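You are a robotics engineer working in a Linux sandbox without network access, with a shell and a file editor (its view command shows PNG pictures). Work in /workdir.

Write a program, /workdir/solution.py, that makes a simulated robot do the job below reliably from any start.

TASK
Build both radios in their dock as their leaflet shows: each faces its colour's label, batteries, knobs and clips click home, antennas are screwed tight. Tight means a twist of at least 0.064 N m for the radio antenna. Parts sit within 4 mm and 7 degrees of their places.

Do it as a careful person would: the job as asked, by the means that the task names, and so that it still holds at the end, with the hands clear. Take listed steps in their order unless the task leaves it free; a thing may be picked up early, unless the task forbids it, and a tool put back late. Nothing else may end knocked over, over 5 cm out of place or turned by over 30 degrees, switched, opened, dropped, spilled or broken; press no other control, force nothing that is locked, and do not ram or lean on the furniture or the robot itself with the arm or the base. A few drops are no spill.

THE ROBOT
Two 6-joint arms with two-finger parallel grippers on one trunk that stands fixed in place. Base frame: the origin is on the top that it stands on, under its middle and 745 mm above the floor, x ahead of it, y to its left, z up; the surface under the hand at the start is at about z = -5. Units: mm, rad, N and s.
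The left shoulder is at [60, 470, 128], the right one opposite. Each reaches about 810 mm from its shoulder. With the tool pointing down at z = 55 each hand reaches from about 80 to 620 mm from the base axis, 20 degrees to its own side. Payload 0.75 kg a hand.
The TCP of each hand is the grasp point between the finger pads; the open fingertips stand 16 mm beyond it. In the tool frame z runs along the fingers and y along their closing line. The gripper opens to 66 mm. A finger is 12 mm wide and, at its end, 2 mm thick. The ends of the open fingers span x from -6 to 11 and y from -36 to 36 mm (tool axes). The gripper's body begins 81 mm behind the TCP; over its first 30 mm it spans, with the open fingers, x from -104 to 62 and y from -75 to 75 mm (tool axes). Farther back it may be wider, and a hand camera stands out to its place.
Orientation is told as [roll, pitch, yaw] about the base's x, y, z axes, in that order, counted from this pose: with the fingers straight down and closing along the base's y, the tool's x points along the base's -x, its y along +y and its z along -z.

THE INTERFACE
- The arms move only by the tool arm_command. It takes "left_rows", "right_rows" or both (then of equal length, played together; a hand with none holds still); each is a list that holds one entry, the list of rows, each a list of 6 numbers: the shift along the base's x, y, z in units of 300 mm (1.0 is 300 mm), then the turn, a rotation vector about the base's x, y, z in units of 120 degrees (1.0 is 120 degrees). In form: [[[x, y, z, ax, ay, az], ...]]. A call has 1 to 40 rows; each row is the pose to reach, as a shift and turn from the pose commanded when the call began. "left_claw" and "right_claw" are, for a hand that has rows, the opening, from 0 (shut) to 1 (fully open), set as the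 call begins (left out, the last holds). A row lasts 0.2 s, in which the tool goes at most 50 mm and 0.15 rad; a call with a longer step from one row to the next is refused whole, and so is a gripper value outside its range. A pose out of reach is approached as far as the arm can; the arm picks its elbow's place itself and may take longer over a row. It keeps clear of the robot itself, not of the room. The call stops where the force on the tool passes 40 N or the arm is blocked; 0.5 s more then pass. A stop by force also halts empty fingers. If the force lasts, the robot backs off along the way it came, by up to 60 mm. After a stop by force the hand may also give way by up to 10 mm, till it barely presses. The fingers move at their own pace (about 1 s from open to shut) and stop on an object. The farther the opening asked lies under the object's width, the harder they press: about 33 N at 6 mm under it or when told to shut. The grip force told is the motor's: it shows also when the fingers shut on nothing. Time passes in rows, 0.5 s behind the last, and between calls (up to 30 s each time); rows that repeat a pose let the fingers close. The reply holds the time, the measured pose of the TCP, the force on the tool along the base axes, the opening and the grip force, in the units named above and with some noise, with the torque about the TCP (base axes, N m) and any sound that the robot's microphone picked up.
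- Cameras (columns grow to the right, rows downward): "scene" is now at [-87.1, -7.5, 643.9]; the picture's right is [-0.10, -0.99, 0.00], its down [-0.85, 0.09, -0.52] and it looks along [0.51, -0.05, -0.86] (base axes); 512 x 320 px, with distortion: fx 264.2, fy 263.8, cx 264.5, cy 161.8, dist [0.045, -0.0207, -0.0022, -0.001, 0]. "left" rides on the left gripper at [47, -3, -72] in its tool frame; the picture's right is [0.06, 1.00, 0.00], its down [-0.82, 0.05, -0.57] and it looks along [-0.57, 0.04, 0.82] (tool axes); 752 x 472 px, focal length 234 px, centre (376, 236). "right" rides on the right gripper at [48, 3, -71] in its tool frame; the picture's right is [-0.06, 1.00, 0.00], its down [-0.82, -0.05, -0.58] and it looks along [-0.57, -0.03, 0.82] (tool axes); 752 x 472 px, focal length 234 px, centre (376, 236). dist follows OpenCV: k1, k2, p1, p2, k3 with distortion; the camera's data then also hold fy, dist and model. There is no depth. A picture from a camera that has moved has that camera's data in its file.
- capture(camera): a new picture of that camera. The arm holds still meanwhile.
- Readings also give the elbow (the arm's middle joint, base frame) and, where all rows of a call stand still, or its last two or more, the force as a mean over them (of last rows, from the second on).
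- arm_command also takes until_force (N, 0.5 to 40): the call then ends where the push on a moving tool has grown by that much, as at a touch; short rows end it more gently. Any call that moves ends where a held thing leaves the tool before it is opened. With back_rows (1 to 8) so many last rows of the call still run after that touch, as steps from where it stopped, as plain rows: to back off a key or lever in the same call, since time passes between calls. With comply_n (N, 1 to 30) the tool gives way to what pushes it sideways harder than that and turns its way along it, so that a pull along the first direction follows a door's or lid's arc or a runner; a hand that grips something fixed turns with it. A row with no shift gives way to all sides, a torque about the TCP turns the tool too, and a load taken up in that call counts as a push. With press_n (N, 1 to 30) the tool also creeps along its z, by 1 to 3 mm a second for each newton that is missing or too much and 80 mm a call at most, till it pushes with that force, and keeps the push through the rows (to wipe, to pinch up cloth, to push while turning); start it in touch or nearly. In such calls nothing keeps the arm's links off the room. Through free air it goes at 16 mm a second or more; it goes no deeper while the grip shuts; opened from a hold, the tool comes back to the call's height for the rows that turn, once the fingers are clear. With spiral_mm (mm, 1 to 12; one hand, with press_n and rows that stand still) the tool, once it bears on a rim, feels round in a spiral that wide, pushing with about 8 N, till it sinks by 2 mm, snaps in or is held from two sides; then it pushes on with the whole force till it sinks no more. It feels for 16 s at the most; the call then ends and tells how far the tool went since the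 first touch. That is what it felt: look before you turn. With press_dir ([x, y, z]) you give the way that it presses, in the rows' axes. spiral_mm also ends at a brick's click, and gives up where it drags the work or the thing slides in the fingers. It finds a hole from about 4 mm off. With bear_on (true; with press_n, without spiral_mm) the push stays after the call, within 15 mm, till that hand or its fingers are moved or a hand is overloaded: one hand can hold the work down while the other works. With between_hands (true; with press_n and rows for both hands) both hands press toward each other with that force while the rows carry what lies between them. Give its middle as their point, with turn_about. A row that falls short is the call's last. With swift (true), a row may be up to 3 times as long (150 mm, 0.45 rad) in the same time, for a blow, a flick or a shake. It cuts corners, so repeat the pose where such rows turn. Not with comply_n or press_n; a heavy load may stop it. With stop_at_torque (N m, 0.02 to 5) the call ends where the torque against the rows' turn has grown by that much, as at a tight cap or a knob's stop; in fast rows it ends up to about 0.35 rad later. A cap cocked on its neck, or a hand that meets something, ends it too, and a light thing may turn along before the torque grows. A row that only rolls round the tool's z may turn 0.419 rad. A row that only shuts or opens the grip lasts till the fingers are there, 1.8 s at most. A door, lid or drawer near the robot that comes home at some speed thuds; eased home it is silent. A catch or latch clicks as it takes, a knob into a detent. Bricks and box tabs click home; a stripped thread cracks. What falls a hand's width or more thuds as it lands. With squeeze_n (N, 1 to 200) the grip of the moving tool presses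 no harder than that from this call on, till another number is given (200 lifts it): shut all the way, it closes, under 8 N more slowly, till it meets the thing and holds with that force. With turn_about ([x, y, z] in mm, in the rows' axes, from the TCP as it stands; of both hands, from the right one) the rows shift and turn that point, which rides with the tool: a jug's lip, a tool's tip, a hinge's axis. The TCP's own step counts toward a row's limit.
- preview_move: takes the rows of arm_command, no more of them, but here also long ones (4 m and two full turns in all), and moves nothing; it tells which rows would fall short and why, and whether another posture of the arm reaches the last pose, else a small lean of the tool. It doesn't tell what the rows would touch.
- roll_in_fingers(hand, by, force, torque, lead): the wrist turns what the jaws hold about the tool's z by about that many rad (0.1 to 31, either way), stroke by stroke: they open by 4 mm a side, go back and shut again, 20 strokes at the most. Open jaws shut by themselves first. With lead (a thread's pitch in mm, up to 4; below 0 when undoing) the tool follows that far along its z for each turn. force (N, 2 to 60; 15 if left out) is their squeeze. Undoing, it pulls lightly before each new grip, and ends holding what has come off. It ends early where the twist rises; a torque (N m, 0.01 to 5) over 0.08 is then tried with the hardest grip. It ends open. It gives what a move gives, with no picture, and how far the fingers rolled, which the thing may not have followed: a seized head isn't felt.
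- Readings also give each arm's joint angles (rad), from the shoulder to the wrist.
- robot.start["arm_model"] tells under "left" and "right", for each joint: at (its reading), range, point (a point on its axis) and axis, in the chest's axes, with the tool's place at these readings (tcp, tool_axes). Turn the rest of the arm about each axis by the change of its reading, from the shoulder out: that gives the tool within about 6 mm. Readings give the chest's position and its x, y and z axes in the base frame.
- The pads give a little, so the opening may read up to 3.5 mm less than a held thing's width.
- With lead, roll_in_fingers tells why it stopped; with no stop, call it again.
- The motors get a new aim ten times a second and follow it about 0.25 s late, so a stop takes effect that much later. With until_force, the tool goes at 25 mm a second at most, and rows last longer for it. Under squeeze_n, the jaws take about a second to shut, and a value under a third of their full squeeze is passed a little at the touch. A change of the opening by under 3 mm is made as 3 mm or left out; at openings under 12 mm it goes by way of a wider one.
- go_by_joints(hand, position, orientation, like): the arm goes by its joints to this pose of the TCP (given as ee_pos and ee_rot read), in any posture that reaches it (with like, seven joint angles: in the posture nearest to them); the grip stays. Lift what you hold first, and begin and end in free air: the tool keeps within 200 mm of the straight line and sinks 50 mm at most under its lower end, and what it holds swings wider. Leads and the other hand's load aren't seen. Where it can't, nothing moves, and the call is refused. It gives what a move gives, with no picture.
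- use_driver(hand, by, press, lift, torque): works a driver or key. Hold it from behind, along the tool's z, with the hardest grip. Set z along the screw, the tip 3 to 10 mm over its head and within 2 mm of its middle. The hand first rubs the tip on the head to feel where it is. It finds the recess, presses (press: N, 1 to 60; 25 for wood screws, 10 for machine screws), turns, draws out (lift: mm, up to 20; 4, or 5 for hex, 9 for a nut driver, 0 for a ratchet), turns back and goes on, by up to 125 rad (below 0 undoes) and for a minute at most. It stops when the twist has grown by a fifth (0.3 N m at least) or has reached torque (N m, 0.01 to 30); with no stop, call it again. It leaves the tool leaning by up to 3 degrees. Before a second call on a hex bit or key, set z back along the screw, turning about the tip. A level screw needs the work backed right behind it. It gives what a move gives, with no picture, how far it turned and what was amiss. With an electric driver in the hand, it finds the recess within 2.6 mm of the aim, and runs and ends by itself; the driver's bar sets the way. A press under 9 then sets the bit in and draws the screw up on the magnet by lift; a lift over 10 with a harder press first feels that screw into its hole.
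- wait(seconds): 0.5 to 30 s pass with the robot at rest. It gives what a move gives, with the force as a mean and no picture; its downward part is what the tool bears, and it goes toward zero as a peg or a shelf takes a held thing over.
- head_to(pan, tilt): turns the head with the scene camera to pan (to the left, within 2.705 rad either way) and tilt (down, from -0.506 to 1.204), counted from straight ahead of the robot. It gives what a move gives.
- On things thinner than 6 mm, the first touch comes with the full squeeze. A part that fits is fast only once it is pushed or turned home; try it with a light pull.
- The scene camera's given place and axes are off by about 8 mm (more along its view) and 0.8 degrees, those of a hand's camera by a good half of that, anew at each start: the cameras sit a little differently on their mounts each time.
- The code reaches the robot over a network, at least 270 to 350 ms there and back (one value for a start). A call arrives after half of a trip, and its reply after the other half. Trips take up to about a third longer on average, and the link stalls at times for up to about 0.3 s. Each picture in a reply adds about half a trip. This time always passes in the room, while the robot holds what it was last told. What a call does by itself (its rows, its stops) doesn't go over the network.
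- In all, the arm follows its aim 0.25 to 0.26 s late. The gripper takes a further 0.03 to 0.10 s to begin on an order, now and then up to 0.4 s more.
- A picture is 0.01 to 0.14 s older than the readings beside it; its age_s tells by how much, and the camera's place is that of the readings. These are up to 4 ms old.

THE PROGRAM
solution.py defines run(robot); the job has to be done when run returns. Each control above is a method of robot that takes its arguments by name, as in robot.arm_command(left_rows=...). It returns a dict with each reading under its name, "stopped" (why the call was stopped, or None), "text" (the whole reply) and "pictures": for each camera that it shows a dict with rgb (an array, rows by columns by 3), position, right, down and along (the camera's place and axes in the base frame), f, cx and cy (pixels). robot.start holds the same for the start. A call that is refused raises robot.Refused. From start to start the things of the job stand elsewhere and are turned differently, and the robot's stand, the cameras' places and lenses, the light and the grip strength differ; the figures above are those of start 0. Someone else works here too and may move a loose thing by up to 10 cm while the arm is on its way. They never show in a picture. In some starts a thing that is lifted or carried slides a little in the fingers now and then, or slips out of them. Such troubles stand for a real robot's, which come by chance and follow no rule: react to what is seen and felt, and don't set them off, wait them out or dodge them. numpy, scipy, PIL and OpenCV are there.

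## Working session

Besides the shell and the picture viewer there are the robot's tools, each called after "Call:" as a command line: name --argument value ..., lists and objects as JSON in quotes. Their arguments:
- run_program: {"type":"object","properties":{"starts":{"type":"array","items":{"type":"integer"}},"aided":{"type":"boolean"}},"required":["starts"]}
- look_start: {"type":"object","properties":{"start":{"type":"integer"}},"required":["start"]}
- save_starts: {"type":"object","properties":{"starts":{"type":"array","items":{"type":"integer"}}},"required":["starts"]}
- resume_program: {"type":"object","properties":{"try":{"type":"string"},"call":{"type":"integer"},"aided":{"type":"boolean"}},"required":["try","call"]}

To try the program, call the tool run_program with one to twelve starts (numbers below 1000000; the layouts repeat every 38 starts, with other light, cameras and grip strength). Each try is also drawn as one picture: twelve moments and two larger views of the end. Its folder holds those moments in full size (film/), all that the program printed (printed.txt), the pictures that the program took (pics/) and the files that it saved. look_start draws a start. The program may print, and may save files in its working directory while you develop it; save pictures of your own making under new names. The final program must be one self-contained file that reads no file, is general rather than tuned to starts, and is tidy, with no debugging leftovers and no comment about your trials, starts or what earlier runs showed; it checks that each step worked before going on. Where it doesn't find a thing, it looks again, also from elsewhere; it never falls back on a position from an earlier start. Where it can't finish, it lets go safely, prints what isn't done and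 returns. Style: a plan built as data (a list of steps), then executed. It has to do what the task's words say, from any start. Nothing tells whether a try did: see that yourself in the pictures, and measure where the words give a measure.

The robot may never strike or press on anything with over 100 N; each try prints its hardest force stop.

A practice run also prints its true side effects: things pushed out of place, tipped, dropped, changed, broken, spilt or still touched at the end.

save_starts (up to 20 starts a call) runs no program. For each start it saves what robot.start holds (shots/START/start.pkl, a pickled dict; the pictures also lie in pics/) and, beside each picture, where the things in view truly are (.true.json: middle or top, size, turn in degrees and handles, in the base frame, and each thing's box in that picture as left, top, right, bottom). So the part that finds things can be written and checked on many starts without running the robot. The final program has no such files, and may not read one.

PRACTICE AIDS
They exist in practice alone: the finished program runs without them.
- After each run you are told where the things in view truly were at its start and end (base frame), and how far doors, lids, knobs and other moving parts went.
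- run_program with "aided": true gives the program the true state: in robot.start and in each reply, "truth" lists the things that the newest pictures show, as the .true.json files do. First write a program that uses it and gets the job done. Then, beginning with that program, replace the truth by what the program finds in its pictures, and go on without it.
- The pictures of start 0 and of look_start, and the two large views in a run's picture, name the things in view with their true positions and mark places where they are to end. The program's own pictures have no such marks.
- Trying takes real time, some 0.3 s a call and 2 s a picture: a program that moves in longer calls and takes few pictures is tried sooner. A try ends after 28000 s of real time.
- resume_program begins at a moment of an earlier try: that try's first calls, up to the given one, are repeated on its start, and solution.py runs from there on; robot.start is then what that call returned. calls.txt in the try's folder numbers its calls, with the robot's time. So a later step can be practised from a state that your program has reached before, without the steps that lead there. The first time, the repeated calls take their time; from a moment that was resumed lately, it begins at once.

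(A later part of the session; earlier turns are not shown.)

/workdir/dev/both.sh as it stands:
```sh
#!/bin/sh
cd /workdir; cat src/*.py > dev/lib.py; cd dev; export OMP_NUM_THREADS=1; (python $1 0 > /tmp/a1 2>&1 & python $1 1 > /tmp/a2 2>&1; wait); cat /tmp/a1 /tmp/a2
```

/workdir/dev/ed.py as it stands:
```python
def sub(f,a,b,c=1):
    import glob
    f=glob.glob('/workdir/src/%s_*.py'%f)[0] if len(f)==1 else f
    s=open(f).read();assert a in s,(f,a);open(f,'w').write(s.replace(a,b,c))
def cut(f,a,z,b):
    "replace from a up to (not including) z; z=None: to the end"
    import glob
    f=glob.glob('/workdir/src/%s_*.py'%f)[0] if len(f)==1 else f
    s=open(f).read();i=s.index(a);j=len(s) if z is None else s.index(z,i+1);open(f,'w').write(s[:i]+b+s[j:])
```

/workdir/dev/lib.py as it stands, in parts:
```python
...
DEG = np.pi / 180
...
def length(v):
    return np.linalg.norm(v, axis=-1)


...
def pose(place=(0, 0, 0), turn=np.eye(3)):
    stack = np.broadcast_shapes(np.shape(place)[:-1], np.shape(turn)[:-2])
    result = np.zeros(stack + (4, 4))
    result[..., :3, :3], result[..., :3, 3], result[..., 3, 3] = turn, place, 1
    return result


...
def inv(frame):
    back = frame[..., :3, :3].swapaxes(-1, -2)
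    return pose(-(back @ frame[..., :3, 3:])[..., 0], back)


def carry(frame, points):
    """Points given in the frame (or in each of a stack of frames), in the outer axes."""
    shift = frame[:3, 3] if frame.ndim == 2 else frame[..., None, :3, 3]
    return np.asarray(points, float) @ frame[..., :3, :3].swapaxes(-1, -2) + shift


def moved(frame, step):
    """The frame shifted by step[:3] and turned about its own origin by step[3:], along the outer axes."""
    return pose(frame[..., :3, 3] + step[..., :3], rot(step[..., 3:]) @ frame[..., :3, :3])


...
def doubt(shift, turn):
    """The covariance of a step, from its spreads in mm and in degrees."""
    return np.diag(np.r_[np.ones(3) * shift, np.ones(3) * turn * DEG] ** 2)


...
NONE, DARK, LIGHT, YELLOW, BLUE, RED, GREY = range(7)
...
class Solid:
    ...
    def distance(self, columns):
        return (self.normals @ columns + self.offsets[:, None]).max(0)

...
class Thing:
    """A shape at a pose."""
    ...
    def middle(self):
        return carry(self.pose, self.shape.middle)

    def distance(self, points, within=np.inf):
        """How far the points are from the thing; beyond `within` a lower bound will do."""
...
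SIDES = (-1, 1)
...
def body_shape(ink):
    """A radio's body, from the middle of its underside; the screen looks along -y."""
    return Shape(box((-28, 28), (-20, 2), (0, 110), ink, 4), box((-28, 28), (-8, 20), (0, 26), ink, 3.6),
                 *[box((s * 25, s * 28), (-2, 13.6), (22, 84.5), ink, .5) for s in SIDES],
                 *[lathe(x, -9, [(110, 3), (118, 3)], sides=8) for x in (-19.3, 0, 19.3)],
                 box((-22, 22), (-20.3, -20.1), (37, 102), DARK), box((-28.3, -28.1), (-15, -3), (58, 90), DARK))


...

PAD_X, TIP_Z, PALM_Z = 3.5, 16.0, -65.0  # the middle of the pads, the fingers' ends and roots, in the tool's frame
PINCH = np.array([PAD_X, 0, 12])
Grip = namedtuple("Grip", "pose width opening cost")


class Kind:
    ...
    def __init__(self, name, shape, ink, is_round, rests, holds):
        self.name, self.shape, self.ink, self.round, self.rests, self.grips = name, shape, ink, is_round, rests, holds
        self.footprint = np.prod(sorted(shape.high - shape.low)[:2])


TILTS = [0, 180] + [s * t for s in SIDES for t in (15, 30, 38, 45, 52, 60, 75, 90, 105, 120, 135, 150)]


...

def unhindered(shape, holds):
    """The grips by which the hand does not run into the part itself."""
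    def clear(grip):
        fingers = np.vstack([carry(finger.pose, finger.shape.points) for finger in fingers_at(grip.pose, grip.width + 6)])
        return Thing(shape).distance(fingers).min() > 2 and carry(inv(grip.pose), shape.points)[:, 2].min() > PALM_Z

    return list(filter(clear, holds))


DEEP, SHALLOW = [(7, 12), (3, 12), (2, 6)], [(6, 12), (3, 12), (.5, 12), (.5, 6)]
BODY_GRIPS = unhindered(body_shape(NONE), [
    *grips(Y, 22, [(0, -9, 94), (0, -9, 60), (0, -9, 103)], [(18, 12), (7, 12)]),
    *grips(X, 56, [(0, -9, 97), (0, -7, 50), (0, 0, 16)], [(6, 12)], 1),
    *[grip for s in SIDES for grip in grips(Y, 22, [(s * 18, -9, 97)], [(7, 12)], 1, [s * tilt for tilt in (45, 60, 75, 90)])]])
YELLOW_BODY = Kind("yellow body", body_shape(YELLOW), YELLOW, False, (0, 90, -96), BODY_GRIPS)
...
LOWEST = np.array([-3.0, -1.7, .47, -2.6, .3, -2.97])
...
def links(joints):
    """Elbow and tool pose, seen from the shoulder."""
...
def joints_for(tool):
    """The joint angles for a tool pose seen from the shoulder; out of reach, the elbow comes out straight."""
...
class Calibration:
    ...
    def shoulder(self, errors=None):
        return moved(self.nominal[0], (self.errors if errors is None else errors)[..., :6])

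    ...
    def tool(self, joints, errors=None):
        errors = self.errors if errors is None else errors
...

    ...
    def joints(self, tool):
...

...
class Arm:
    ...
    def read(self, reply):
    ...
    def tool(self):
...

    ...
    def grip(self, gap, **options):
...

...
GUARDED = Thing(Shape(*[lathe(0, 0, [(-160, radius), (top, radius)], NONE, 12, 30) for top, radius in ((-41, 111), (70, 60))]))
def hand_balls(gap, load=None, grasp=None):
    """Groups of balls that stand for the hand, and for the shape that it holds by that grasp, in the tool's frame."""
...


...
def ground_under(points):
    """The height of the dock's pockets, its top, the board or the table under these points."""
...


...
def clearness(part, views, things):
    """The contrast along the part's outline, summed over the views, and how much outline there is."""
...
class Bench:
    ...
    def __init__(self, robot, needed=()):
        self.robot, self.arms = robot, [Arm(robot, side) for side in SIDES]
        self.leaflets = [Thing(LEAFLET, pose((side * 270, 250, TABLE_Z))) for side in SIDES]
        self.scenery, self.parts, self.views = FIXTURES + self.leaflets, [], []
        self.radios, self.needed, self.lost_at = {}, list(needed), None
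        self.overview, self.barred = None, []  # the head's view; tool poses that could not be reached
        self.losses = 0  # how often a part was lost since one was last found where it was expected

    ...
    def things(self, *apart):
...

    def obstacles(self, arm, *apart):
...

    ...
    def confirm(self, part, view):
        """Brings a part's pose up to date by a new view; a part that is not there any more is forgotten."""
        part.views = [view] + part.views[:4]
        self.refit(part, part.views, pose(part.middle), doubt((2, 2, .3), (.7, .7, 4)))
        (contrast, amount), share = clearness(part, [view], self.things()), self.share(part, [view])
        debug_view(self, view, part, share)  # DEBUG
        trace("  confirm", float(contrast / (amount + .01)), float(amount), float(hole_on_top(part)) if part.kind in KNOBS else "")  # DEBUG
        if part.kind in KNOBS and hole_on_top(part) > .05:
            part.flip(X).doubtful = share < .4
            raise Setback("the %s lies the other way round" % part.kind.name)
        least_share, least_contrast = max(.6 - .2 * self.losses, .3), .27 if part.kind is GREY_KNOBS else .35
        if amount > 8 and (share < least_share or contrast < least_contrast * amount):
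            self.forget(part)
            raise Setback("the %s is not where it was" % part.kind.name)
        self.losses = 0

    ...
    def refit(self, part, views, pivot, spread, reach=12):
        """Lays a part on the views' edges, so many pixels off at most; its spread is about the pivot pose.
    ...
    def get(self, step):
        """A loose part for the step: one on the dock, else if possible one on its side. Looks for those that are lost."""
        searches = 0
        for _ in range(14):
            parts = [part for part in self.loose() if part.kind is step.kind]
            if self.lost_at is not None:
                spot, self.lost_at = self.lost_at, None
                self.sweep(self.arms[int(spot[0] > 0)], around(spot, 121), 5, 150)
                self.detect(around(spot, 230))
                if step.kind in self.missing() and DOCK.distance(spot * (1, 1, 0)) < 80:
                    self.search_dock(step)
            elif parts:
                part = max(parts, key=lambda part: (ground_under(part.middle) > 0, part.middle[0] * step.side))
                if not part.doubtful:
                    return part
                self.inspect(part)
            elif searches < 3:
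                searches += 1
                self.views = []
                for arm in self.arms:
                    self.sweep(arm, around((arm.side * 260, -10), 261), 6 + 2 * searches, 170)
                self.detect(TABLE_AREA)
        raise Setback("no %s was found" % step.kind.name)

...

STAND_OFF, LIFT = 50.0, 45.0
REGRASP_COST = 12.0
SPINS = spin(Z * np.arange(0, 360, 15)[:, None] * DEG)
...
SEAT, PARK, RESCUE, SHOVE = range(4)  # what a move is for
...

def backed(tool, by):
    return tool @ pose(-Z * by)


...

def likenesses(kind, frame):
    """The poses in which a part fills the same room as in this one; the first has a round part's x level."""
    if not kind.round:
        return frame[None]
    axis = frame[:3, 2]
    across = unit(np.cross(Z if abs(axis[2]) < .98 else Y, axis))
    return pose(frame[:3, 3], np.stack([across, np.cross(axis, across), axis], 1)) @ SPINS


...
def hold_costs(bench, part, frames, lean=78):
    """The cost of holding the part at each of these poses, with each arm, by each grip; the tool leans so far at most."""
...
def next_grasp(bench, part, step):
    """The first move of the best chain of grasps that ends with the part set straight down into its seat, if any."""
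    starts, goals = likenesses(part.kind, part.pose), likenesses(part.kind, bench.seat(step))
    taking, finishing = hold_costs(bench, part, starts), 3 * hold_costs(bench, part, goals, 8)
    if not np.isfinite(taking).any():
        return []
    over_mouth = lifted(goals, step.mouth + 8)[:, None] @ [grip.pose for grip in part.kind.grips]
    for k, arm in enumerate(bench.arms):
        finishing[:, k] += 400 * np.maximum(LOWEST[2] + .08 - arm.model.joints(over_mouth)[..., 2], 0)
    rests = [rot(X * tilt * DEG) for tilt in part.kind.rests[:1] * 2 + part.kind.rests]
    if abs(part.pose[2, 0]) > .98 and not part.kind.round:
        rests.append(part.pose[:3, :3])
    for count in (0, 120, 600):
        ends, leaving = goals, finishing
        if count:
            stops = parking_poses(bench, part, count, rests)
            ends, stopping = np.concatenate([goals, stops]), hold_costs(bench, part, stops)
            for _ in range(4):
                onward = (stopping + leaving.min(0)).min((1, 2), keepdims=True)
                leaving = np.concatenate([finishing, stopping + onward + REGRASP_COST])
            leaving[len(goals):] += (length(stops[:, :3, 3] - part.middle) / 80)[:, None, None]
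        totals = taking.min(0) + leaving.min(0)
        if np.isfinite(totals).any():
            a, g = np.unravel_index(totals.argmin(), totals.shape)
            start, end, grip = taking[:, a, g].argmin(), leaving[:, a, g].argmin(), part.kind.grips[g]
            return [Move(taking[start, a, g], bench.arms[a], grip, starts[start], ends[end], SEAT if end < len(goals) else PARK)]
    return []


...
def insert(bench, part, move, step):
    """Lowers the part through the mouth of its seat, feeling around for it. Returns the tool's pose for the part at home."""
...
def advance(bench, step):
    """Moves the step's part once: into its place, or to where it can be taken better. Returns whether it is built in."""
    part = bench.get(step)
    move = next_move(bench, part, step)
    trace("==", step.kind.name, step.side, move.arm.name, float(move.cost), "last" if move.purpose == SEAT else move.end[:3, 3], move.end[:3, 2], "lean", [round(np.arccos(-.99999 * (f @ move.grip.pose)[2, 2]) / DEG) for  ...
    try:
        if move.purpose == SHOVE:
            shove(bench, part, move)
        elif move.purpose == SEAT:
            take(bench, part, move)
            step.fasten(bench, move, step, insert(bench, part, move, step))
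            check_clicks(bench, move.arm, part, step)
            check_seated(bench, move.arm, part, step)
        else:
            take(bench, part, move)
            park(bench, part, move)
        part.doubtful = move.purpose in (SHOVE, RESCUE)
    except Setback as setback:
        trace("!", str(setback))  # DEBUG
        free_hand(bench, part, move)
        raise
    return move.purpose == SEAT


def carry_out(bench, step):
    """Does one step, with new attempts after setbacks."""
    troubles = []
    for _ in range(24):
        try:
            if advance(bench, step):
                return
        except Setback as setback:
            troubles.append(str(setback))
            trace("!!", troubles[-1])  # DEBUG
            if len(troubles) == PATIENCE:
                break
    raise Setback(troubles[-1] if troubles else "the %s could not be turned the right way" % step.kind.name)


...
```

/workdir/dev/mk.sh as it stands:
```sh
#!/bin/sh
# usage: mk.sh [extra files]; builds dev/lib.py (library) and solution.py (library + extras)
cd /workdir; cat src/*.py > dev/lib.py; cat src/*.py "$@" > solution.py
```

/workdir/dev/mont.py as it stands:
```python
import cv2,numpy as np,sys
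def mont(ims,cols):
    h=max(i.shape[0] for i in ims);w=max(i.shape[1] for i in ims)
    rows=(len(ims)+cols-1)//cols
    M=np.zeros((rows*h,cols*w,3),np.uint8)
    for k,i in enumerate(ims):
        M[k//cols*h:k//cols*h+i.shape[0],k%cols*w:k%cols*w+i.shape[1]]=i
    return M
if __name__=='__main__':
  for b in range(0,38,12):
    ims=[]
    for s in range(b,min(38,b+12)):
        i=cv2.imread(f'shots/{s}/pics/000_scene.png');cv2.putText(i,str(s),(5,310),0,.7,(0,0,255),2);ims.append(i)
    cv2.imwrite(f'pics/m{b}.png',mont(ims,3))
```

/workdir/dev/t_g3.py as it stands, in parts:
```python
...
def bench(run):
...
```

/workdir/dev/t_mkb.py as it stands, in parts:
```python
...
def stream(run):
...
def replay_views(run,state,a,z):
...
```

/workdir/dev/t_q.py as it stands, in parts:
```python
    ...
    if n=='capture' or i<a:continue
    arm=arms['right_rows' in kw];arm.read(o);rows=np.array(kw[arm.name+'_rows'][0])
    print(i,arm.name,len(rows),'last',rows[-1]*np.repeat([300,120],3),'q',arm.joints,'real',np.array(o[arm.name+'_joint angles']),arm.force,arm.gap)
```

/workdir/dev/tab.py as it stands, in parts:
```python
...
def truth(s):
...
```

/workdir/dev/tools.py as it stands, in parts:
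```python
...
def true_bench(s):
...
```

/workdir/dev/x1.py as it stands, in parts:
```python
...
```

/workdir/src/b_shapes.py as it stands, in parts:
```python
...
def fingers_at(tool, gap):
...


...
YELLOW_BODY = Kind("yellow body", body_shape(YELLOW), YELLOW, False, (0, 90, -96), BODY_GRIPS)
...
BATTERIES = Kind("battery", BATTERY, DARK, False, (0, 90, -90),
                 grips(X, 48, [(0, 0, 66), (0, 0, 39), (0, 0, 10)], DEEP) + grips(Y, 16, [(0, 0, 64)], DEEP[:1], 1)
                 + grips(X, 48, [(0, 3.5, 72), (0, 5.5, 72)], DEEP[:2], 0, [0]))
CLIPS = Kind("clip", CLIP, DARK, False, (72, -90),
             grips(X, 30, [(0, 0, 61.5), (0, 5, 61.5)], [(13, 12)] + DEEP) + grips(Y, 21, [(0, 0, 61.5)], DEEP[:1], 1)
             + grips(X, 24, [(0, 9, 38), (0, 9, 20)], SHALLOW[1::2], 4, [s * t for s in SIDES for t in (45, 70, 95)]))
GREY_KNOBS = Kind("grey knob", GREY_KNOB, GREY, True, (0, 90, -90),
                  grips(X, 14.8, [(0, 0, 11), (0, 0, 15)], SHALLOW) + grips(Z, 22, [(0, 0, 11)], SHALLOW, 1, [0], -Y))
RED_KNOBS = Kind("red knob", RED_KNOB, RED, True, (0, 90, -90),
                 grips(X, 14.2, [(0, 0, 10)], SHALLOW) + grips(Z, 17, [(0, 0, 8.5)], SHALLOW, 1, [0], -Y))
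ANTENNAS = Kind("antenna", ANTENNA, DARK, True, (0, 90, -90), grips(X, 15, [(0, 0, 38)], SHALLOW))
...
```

```bash
cd /workdir/dev && cat t_self.py; cat > t_25.py <<'E'
from t_mkb import *
run='036_start25'
b=replay_views(run,1,68,69);a=b.arms[1]
print(a.joints,a.tool[:3,3],a.model.shoulder()[:3,3],a.model.errors)
for t in b.obstacles(a):
    r=[round(float((t.distance(carry(a.tool,g[:,:3]))-g[:,3]).min()),1) for g in hand_balls(34)]
    if min(r)<60:print(getattr(getattr(t,'kind',0),'name',t.pose[:3,3]),r)
T=links(a.joints)[1];print(T)
for g in hand_balls(34):
    d=GUARDED.distance(carry(T,g[:,:3]))-g[:,3];print(d.min(),g[d.argmin()],carry(T,g[d.argmin(),:3]))
L=stream(run)
for i,(n,kw,o) in enumerate(L):
    if i==68:q0=[x.read(o) for x in b.arms];q0=a.joints
    if i==69:
        print(o['text']);rows=np.array(kw['right_rows'][0])*np.repeat([300,120*DEG],3)
        print(np.c_[joints_for(moved(links(q0)[1],rows)),moved(links(q0)[1],rows)[:,:3,3]]);break
E
python t_25.py; ls ../runs/036_start25/film | head -20
```

```text
from tools import *
from collections import Counter
for kind in (YELLOW_BODY,BATTERIES,CLIPS,GREY_KNOBS,RED_KNOBS,ANTENNAS):
    C=Counter();t=time.time()
    for g in kind.grips:
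        r=min(hand_room(np.array([pose(Z*600)@g.pose]),hand_balls(gap),[Thing(kind.shape,pose(Z*600))])[0] for gap in (g.width+2,g.opening))
        if r<0:C[(g.width,tuple(np.round(carry(g.pose,(PAD_X,0,16)))),tuple(np.round(g.pose[:3,2],1)),round(r,1))]+=1
    print(kind.name,len(kind.grips),sum(C.values()),time.time()-t)
    for k in list(C)[:40:3]:print('   ',k[0],np.array(k[1]),np.array(k[2]),k[3])
[ 1.04 -0.72  2.53 -0.14  1.2   2.03] [ 313.33 -127.04  128.41] [ 426.21 -264.57  126.6 ] [-9.89  4.42  9.15 -0.02 -0.01  0.02  0.   -0.01 -0.01 -0.07 -0.04 -0.06 -3.84 -0.6  11.03 -0.01 -0.    0.  ]
[ 426.32 -264.3   126.84] [16.6, 64.9, 58.8]
blue body [72.8, 0.6, 22.9]
[[ -0.58   0.8    0.18 105.1 ]
 [  0.81   0.58   0.05 128.5 ]
 [ -0.06   0.17  -0.98  -2.4 ]
 [  0.     0.     0.     1.  ]]
7.936725404619963 [-22. -63. -85.  20.] [52.39 69.9  71.53]
30.751111044149056 [ -7.25 -25.12   4.     0.  ] [ 90.01 108.24 -10.25]
45.4461760457617 [-27.7 -46.1 -61.    0. ] [73.45 76.24 51.28]
time_s: 225.4
left_ee_pos: [268.3, 469.4, 304.9]
left_ee_rot: [0.004, -0.026, -0.004]
left_wrist_force: [-0.6, -0.1, -1.3]
left_moment: [0.01, -0.14, -0.01]
left_finger_gap: 34.4
left_finger_force: 0.0
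left_joint angles: [0.005, -0.478, 0.0, 1.77, -0.003, 1.826, 0.002]
left_elbow: [-24.8, 470.9, 422.1]
right_ee_pos: [165.1, -341.5, 125.6]
right_ee_rot: [0.176, -0.065, -0.953]
right_wrist_force: [-0.9, -0.1, 4.7]
right_moment: [0.01, -0.04, 0.03]
right_finger_gap: 34.2
right_finger_force: 0.7
right_joint angles: [1.04, -0.726, 0.0, 2.532, -0.14, 1.203, 2.028]
right_elbow: [-17.9, -603.0, 392.1]
right joints allow a turn about the tool's z of: [1.047, -5.061]
chest position: [0.1, 0.0, 127.9]
chest axes: [[1.0, 0.0, 0.0], [0.0, 1.0, -0.0001], [0.0, 0.0001, 1.0]]
head pan, tilt: [-0.052, 1.084]
stops so far: 1, the hardest at 62 N
stopped in row 17 (right hand): the force on the tool passed its limit at 62 N (the readings are from after the stop); the commanded pose is now the measured one
[[  0.02  -0.48   1.79  -0.     1.77   0.03 216.72   3.84 171.72]
 [  0.1   -0.5    1.84  -0.01   1.74   0.18 212.57  19.09 161.81]
 [  0.17  -0.52   1.89  -0.01   1.71   0.34 207.19  33.64 151.74]
 [  0.25  -0.54   1.93  -0.02   1.68   0.49 200.68  47.39 141.51]
 [  0.33  -0.56   1.98  -0.03   1.64   0.64 193.16  60.23 131.14]
 [  0.41  -0.58   2.03  -0.03   1.61   0.79 184.72  72.1  120.62]
 [  0.48  -0.61   2.08  -0.04   1.58   0.94 175.49  82.93 109.98]
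 [  0.56  -0.63   2.13  -0.05   1.54   1.1  165.58  92.66  99.2 ]
 [  0.64  -0.65   2.18  -0.06   1.51   1.25 155.12 101.26  88.31]
 [  0.72  -0.68   2.23  -0.06   1.47   1.4  144.24 108.7   77.31]
 [  0.8   -0.7    2.28  -0.07   1.44   1.55 133.06 114.96  66.19]
 [  0.87  -0.73   2.34  -0.08   1.41   1.71 121.7  120.05  54.98]
 [  0.95  -0.75   2.39  -0.09   1.37   1.86 110.28 123.98  43.68]
 [  1.02  -0.76   2.45  -0.1    1.32   1.98 102.23 127.    27.29]
 [  1.01  -0.71   2.55  -0.11   1.19   2.01 104.27 127.45  -9.55]
 [  1.01  -0.69   2.6   -0.12   1.11   2.02 103.75 125.87 -28.02]
 [  1.01  -0.69   2.6   -0.12   1.11   2.02 103.75 125.87 -28.02]
 [  1.01  -0.69   2.6   -0.12   1.11   2.02 103.75 125.87 -28.02]]
00_0s.png
01_32s.png
02_95s.png
03_179s.png
04_261s.png
05_372s.png
06_577s.png
07_803s.png
08_1016s.png
09_1196s.png
10_1475s.png
11_1694s.png
```

```bash
cd /workdir/dev && cat > t_u.py <<'E'
from tools import *
from collections import Counter
for kind in (YELLOW_BODY,BATTERIES,CLIPS,GREY_KNOBS,RED_KNOBS,ANTENNAS):
    t=time.time();R=[]
    for g in kind.grips:
        f=lambda T,gap:Thing(kind.shape).distance(np.vstack([carry(x.pose,x.shape.points) for x in fingers_at(T,gap)])).min()
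        R.append((f(g.pose,g.width+6),carry(inv(g.pose),kind.shape.points)[:,2].min(),f(backed(g.pose,50),g.opening)))
    R=np.array(R)
    print(kind.name,len(R),(R[:,0]<=2).sum(),(R[:,1]<=-65).sum(),np.histogram(R[:,2],[-9,3,6.5,8,9,10,12,15,99])[0],round(time.time()-t,2))
    if kind is ANTENNAS:print(R[:8])
E
python t_u.py; sed -n 1,58p ../src/b_shapes.py
```

```text
yellow body 276 0 0 [  2  46  10   8   6  16  43 145] 0.07
battery 528 0 0 [  0  30  12   4   8  22  34 418] 0.08
clip 516 8 0 [  0   8   2   0  18   7  12 469] 0.07
grey knob 424 0 0 [  0   0   0   0   0   0   0 424] 0.07
red knob 216 0 0 [  0   0   0   0   0   0   0 216] 0.03
antenna 208 0 0 [  0   2   0  12   4  12   4 174] 0.03
[[  3.09 -36.71   8.52]
 [  3.09 -36.71   8.52]
 [  3.09 -33.71   8.56]
 [  3.09 -33.71   8.56]
 [  3.09 -31.21   8.61]
 [  3.09 -31.21   8.61]
 [  3.09 -31.21   5.61]
 [  3.09 -31.21   5.61]]


# ---------------------------------------------------------------- the things of the job

TABLE_Z = -10.0
DOCK_TOP, POCKET_Z = 42.0, 20.0
SIDES = (-1, 1)

DOCK = Thing(Shape(
    box((-100, 100), (-55, 55), (0, DOCK_TOP), DARK, 2, 4),
    box((-78, -22), (-49, -30), (42.1, 42.3), YELLOW), box((22, 78), (-49, -30), (42.1, 42.3), BLUE),
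    *[box((s * 20.5, s * 79.5), (-21.5, 21.5), (42, 42.05), DARK) for s in SIDES]))
BOARD = Thing(Shape(box((-380, 380), (-110, 130), (-.6, -.5), LIGHT, 0, 8),
                    box((-379.5, 379.5), (-109.5, 129.5), (TABLE_Z, -.7), spacing=50)))
BOARD_RIM = Thing(Shape(*[box((s * 379, s * 380), (-110, 130), (TABLE_Z, 0), spacing=50) for s in SIDES],
                        *[box((-380, 380), (y - .5, y + .5), (TABLE_Z, 0), spacing=50) for y in (-110, 130)]))
STANDS = [Thing(shape, pose((s * x, y, 0))) for s in SIDES for x, y, shape in (
    (270, 70, Shape(*[box((-20, 20), (k * 9, k * 13), (0, 18), GREY, .5) for k in SIDES])),
    (325, -30, Shape(box((-12, 12), (-8, 8), (0, 62), GREY, 1))),
    (345, 70, Shape(lathe(0, 0, [(0, 12), (10, 12)], GREY))))]
FIXTURES = [DOCK, BOARD] + STANDS
SHEET = np.array([(-210, -92, 1), (210, -92, 1), (210, 43, 265), (-210, 43, 265)], float)
LEAFLET = Shape(Solid([*SHEET - 4 * Y, *SHEET + 3 * Y], spacing=50),
                Solid([*SHEET * (.7, 1, 1), (-147, 96, 0), (147, 96, 0)], spacing=50))


def body_shape(ink):
    """A radio's body, from the middle of its underside; the screen looks along -y."""
    return Shape(box((-28, 28), (-20, 2), (0, 110), ink, 4), box((-28, 28), (-8, 20), (0, 26), ink, 3.6),
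                 *[box((s * 25, s * 28), (-2, 13.6), (22, 84.5), ink, .5) for s in SIDES],
                 *[lathe(x, -9, [(110, 3), (118, 3)], sides=8) for x in (-19.3, 0, 19.3)],
                 box((-22, 22), (-20.3, -20.1), (37, 102), DARK), box((-28.3, -28.1), (-15, -3), (58, 90), DARK))


BATTERY = Shape(box((-24, 24), (-8, 8), (0, 78), DARK, 2), box((-17, 17), (8.1, 8.3), (20, 50), LIGHT))
CLIP = Shape(box((-15, 15), (-10.5, 10.5), (55, 68), DARK, 1.8), box((-12, 12), (7.6, 10.5), (0, 56), DARK, .4))
GREY_KNOB = Shape(lathe(0, 0, [(0, 7.4), (22, 7.4)], GREY, 1.2, 1.2),
                  *[lathe(0, 0, [(z - .1, 6.8), (z + .1, 6.8)], GREY) for z in (0, 22)])
RED_KNOB = Shape(lathe(0, 0, [(0, 7.1), (17, 7.1)], RED, 1, 1.2))
ANTENNA = Shape(lathe(0, 0, [(0, 7.5), (46, 7.5), (55, 5.5)], DARK), lathe(0, 0, [(53, 5.5), (85, 5)], DARK, 1))


def finger_pieces(sections, side, ink=NONE, spacing=4.0):
    """Solids between cross-sections (z, x from, x to, y from, y to); y counts outward from the pad."""
    rings = [[(x, side * y, z) for x in (x0, x1) for y in (y0, y1)] for z, x0, x1, y0, y1 in sections]
    return [Solid(a + b, ink, 0, spacing) for a, b in zip(rings, rings[1:])]


FINGER_TIP = [(16, -1.47, 8.37, 0, 1.88), (-15, -12.67, 14.62, 3.09, 15.43)]
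FINGER_ROOT = [(-14, -12.67, 14.62, 2.8, 15.43), (-35, -27, 22, 4, 25), (-45, -31, 29, 5, 28),
               (-56, -31, 29, 5.5, 29), (-72, -22, 22, 5.5, 30)]
FINGERS = [Shape(*finger_pieces(FINGER_TIP, s, DARK, 1), *finger_pieces(FINGER_ROOT, s, spacing=12)) for s in SIDES]
OPEN = 66.0


def fingers_at(tool, gap):
    return [Thing(shape, tool @ pose(Y * s * gap / 2)) for s, shape in zip(SIDES, FINGERS)]
```

```bash
cd /workdir && cat > /tmp/e.py <<'E'
import sys;sys.path.insert(0,'dev')
from ed import *
sub('b','''PAD_X, TIP_Z, PALM_Z = 3.5, 16.0, -65.0  # the middle of the pads, the fingers' ends and roots, in the tool's frame
PINCH = np.array([PAD_X, 0, 12])
Grip = namedtuple("Grip", "pose width opening cost")
''','''PAD_X, TIP_Z = 3.5, 16.0  # the middle of the pads and the fingers' ends, in the tool's frame
PINCH = np.array([PAD_X, 0, 12])
STAND_OFF, LIFT = 50.0, 45.0  # how far the tool comes along its fingers to a part, and how far it leaves upward
TILTS = [0, 180] + [s * t for s in SIDES for t in (15, 30, 38, 45, 52, 60, 75, 90, 105, 120, 135, 150)]
Grip = namedtuple("Grip", "pose width opening cost")


def backed(tool, by):
    return tool @ pose(-Z * by)


def lifted(tool, by):
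    return pose(Z * by) @ tool
''')
sub('b','''        self.name, self.shape, self.ink, self.round, self.rests, self.grips = name, shape, ink, is_round, rests, holds
        self.footprint = np.prod(sorted(shape.high - shape.low)[:2])


TILTS = [0, 180] + [s * t for s in SIDES for t in (15, 30, 38, 45, 52, 60, 75, 90, 105, 120, 135, 150)]
''','''        self.name, self.shape, self.ink, self.round, self.rests = name, shape, ink, is_round, rests
        self.footprint = np.prod(sorted(shape.high - shape.low)[:2])
        self.grips = [grip for grip in holds if self.room(grip.pose, grip.width + 6) > 2
                      and self.room(backed(grip.pose, STAND_OFF), grip.opening) > 8]

    def room(self, tool, gap):
        """How far the fingers stay from the part itself."""
        return min(Thing(self.shape).distance(carry(f.pose, f.shape.points)).min() for f in fingers_at(tool, gap))
''')
cut('b','def unhindered(shape, holds):','DEEP, SHALLOW =','')
sub('b','BODY_GRIPS = unhindered(body_shape(NONE), [','BODY_GRIPS = [')
sub('b','for tilt in (45, 60, 75, 90)])]])','for tilt in (45, 60, 75, 90)])]]')
sub('h','STAND_OFF, LIFT = 50.0, 45.0\n','')
cut('h','def backed(tool, by):','def likenesses','')
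sub('h','''    taking, finishing = hold_costs(bench, part, starts), 3 * hold_costs(bench, part, goals, 8)''','''    taking, seating = hold_costs(bench, part, starts), 3 * hold_costs(bench, part, goals, 8)''')
sub('h','''    for k, arm in enumerate(bench.arms):
        finishing[:, k] += 400 * np.maximum(LOWEST[2] + .08 - arm.model.joints(over_mouth)[..., 2], 0)
''','''    stretch = np.stack([LOWEST[2] + .08 - arm.model.joints(over_mouth)[..., 2] for arm in bench.arms], 1).clip(0)
''')
sub('h','''    for count in (0, 120, 600):
''','''    for count, most_stretch in ((0, .04), (120, .04), (600, .2)):
        finishing = np.where(stretch < most_stretch, seating + 400 * stretch, np.inf)
''')
sub('g','''        part.views = [view] + part.views[:4]
        self.refit(part, part.views, pose(part.middle), doubt((2, 2, .3), (.7, .7, 4)))
        (contrast, amount), share = clearness(part, [view], self.things()), self.share(part, [view])
''','''        for older in (4, 0):
            part.views = [view] + part.views[:older]
            self.refit(part, part.views, pose(part.middle), doubt((2, 2, .3), (.7, .7, 4)))
            share = self.share(part, [view])
            if share > .7:
                break
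        contrast, amount = clearness(part, [view], self.things())
''')
sub('g','''        """A loose part for the step: one on the dock, else if possible one on its side. Looks for those that are lost."""''','''        """A loose part for the step: one on the dock, else the one nearest to the focus. Looks for those that are lost."""''')
sub('g','''part = max(parts, key=lambda part: (ground_under(part.middle) > 0, part.middle[0] * step.side))''','''part = min(parts, key=lambda part: (ground_under(part.middle) <= 0, length(part.middle - self.focus)))''')
sub('g','''        self.radios, self.needed, self.lost_at = {}, list(needed), None
''','''        self.radios, self.needed = {}, list(needed)
        self.focus = self.lost_at = None  # where the part in work was put down; where a part went missing
''')
sub('j','''        part.doubtful = move.purpose in (SHOVE, RESCUE)
''','''        part.doubtful, bench.focus = move.purpose in (SHOVE, RESCUE), part.middle
''')
sub('j','''    troubles = []
''','''    troubles, bench.focus = [], 2000 * step.side * X
''')
E
cat dev/ed.py; python /tmp/e.py; sh dev/mk.sh dev/x_aid.py dev/x1.py; time S="24 13 25 6 8 7" ALL=1 sh dev/both.sh t_way.py
```

```text
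def sub(f,a,b,c=1):
    import glob
    f=glob.glob('/workdir/src/%s_*.py'%f)[0] if len(f)==1 else f
    s=open(f).read();assert a in s,(f,a);open(f,'w').write(s.replace(a,b,c))
def cut(f,a,z,b):
    "replace from a up to (not including) z; z=None: to the end"
    import glob
    f=glob.glob('/workdir/src/%s_*.py'%f)[0] if len(f)==1 else f
    s=open(f).read();i=s.index(a);j=len(s) if z is None else s.index(z,i+1);open(f,'w').write(s[:i]+b+s[j:])
24 ye:L1 bl:R1 ba:L4R2 ba:R3R4R2 gr:R5R2 gr:R8R6R1 re:L2R2 re:R2 cl:L3R3R5 cl:R4R5 an:L1 an:R1 22s
25 ye:L1 bl:R2 ba:L4L4L2 ba:R6R4R2 gr:L8L1 gr:R3R5R1 re:L3L6L2 re:R2 cl:L3L5 cl:L3R4R5 an:L1 an:R1 27s
8 ye:R2L1 bl:R1 ba:L4L4L2 ba:R4R2 gr:L3L5L1 gr:R5R1 re:L2 re:R2 cl:L3L5 cl:R6R3R5 an:L1 an:R1 23s
13 ye:L1 bl:R1 ba:L4L2 ba:R23shove[25. 21.]R4R4R2 gr:L4L6L1 gr:L7L6R2 re:L2 re:R9skew[-60.  58.]R3R6R2 cl:L3L5 cl:R2R3R5 an:L1 an:R1 32s
6 ye:L1 bl:R6R1 ba:L4L5L2 ba:R5R4R2 gr:L6L5L1 gr:R5R5R2 re:L2 re:R2 cl:L6L3L5 cl:R3R5 an:L1 an:R1 28s
7 ye:L4L1 bl:R4R3R1 ba:L5L2 ba:R3R2 gr:R9L6L1 gr:R5R1 re:L2 re:R4R6R2 cl:L4L5 cl:R3R5 an:L1 an:R1 25s
real	1m27.245s
user	2m38.679s
sys	0m0.660s
```

```bash
cd /workdir/dev && cat > t_hk.py <<'E'
from tools import *
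for s in range(38):
    b=true_bench(s)
    print(s,[(tuple(np.round(p.middle).astype(int).tolist())) for p in b.parts if p.kind is CLIPS],end=' | ')
E
python t_hk.py
```

```text
0 [(-102, 112, -3), (264, -18, 3)] | 1 [(-393, -35, -2), (395, -96, -3)] | 2 [(-298, 7, 4), (152, 135, 2)] | 3 [(-377, 33, -2), (235, 60, 14)] | 4 [(-297, -102, -2), (205, 81, 4)] | 5 [(-99, 112, 3), (357, 20, 3)] | 6 [(-97, 133, -2), (292, -85, 4)] | 7 [(-249, -105, 4), (349, -74, 4)] | 8 [(-152, -89, 1), (206, 113, -3)] | 9 [(-279, 6, 4), (315, 25, 4)] | 10 [(-232, -94, 4), (365, -90, -2)] | 11 [(-225, 7, 4), (86, 116, -2)] | 12 [(-61, 95, 4), (194, 32, 4)] | 13 [(-308, 140, -1), (275, 15, 4)] | 14 [(-290, 28, 3), (7, 91, 3)] | 15 [(-148, 117, -2), (157, 94, 4)] | 16 [(-281, 99, 3), (371, -45, -3)] | 17 [(-44, -117, -2), (275, 21, 12)] | 18 [(-255, -78, 4), (172, 152, 4)] | 19 [(-13, 127, 4), (286, -95, 4)] | 20 [(-298, -92, 1), (303, 32, 4)] | 21 [(-224, 113, 2), (165, -4, 4)] | 22 [(-176, 25, 4), (367, -100, 0)] | 23 [(-370, -26, 2), (28, 100, 4)] | 24 [(-265, -54, 3), (112, -108, -3)] | 25 [(-234, 113, 4), (54, 92, 4)] | 26 [(-347, 24, 4), (76, -103, 0)] | 27 [(-214, 11, 4), (134, -110, -1)] | 28 [(-288, 8, 4), (276, -57, 4)] | 29 [(-181, -84, 3), (355, 4, 3)] | 30 [(-360, 136, -1), (163, -62, 4)] | 31 [(-256, 11, 4), (227, -29, 4)] | 32 [(-74, 126, -1), (174, 129, 4)] | 33 [(-234, 115, 2), (280, -65, 4)] | 34 [(-385, 26, -1), (218, 21, 4)] | 35 [(-237, 21, 4), (199, 111, -2)] | 36 [(-189, 14, 4), (379, -24, 4)] | 37 [(-243, 62, 12), (345, 113, 4)] | 
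```

```bash
cd /workdir && rm -f runs/035*/state*.pkl runs/036*/state*.pkl; du -sh runs; df -h . | tail -1; sh dev/mk.sh dev/x_aid.py dev/x1.py; python -c "import solution"
```

```text
17G	runs
/dev/vda        252G   19G   63G  24% /
```

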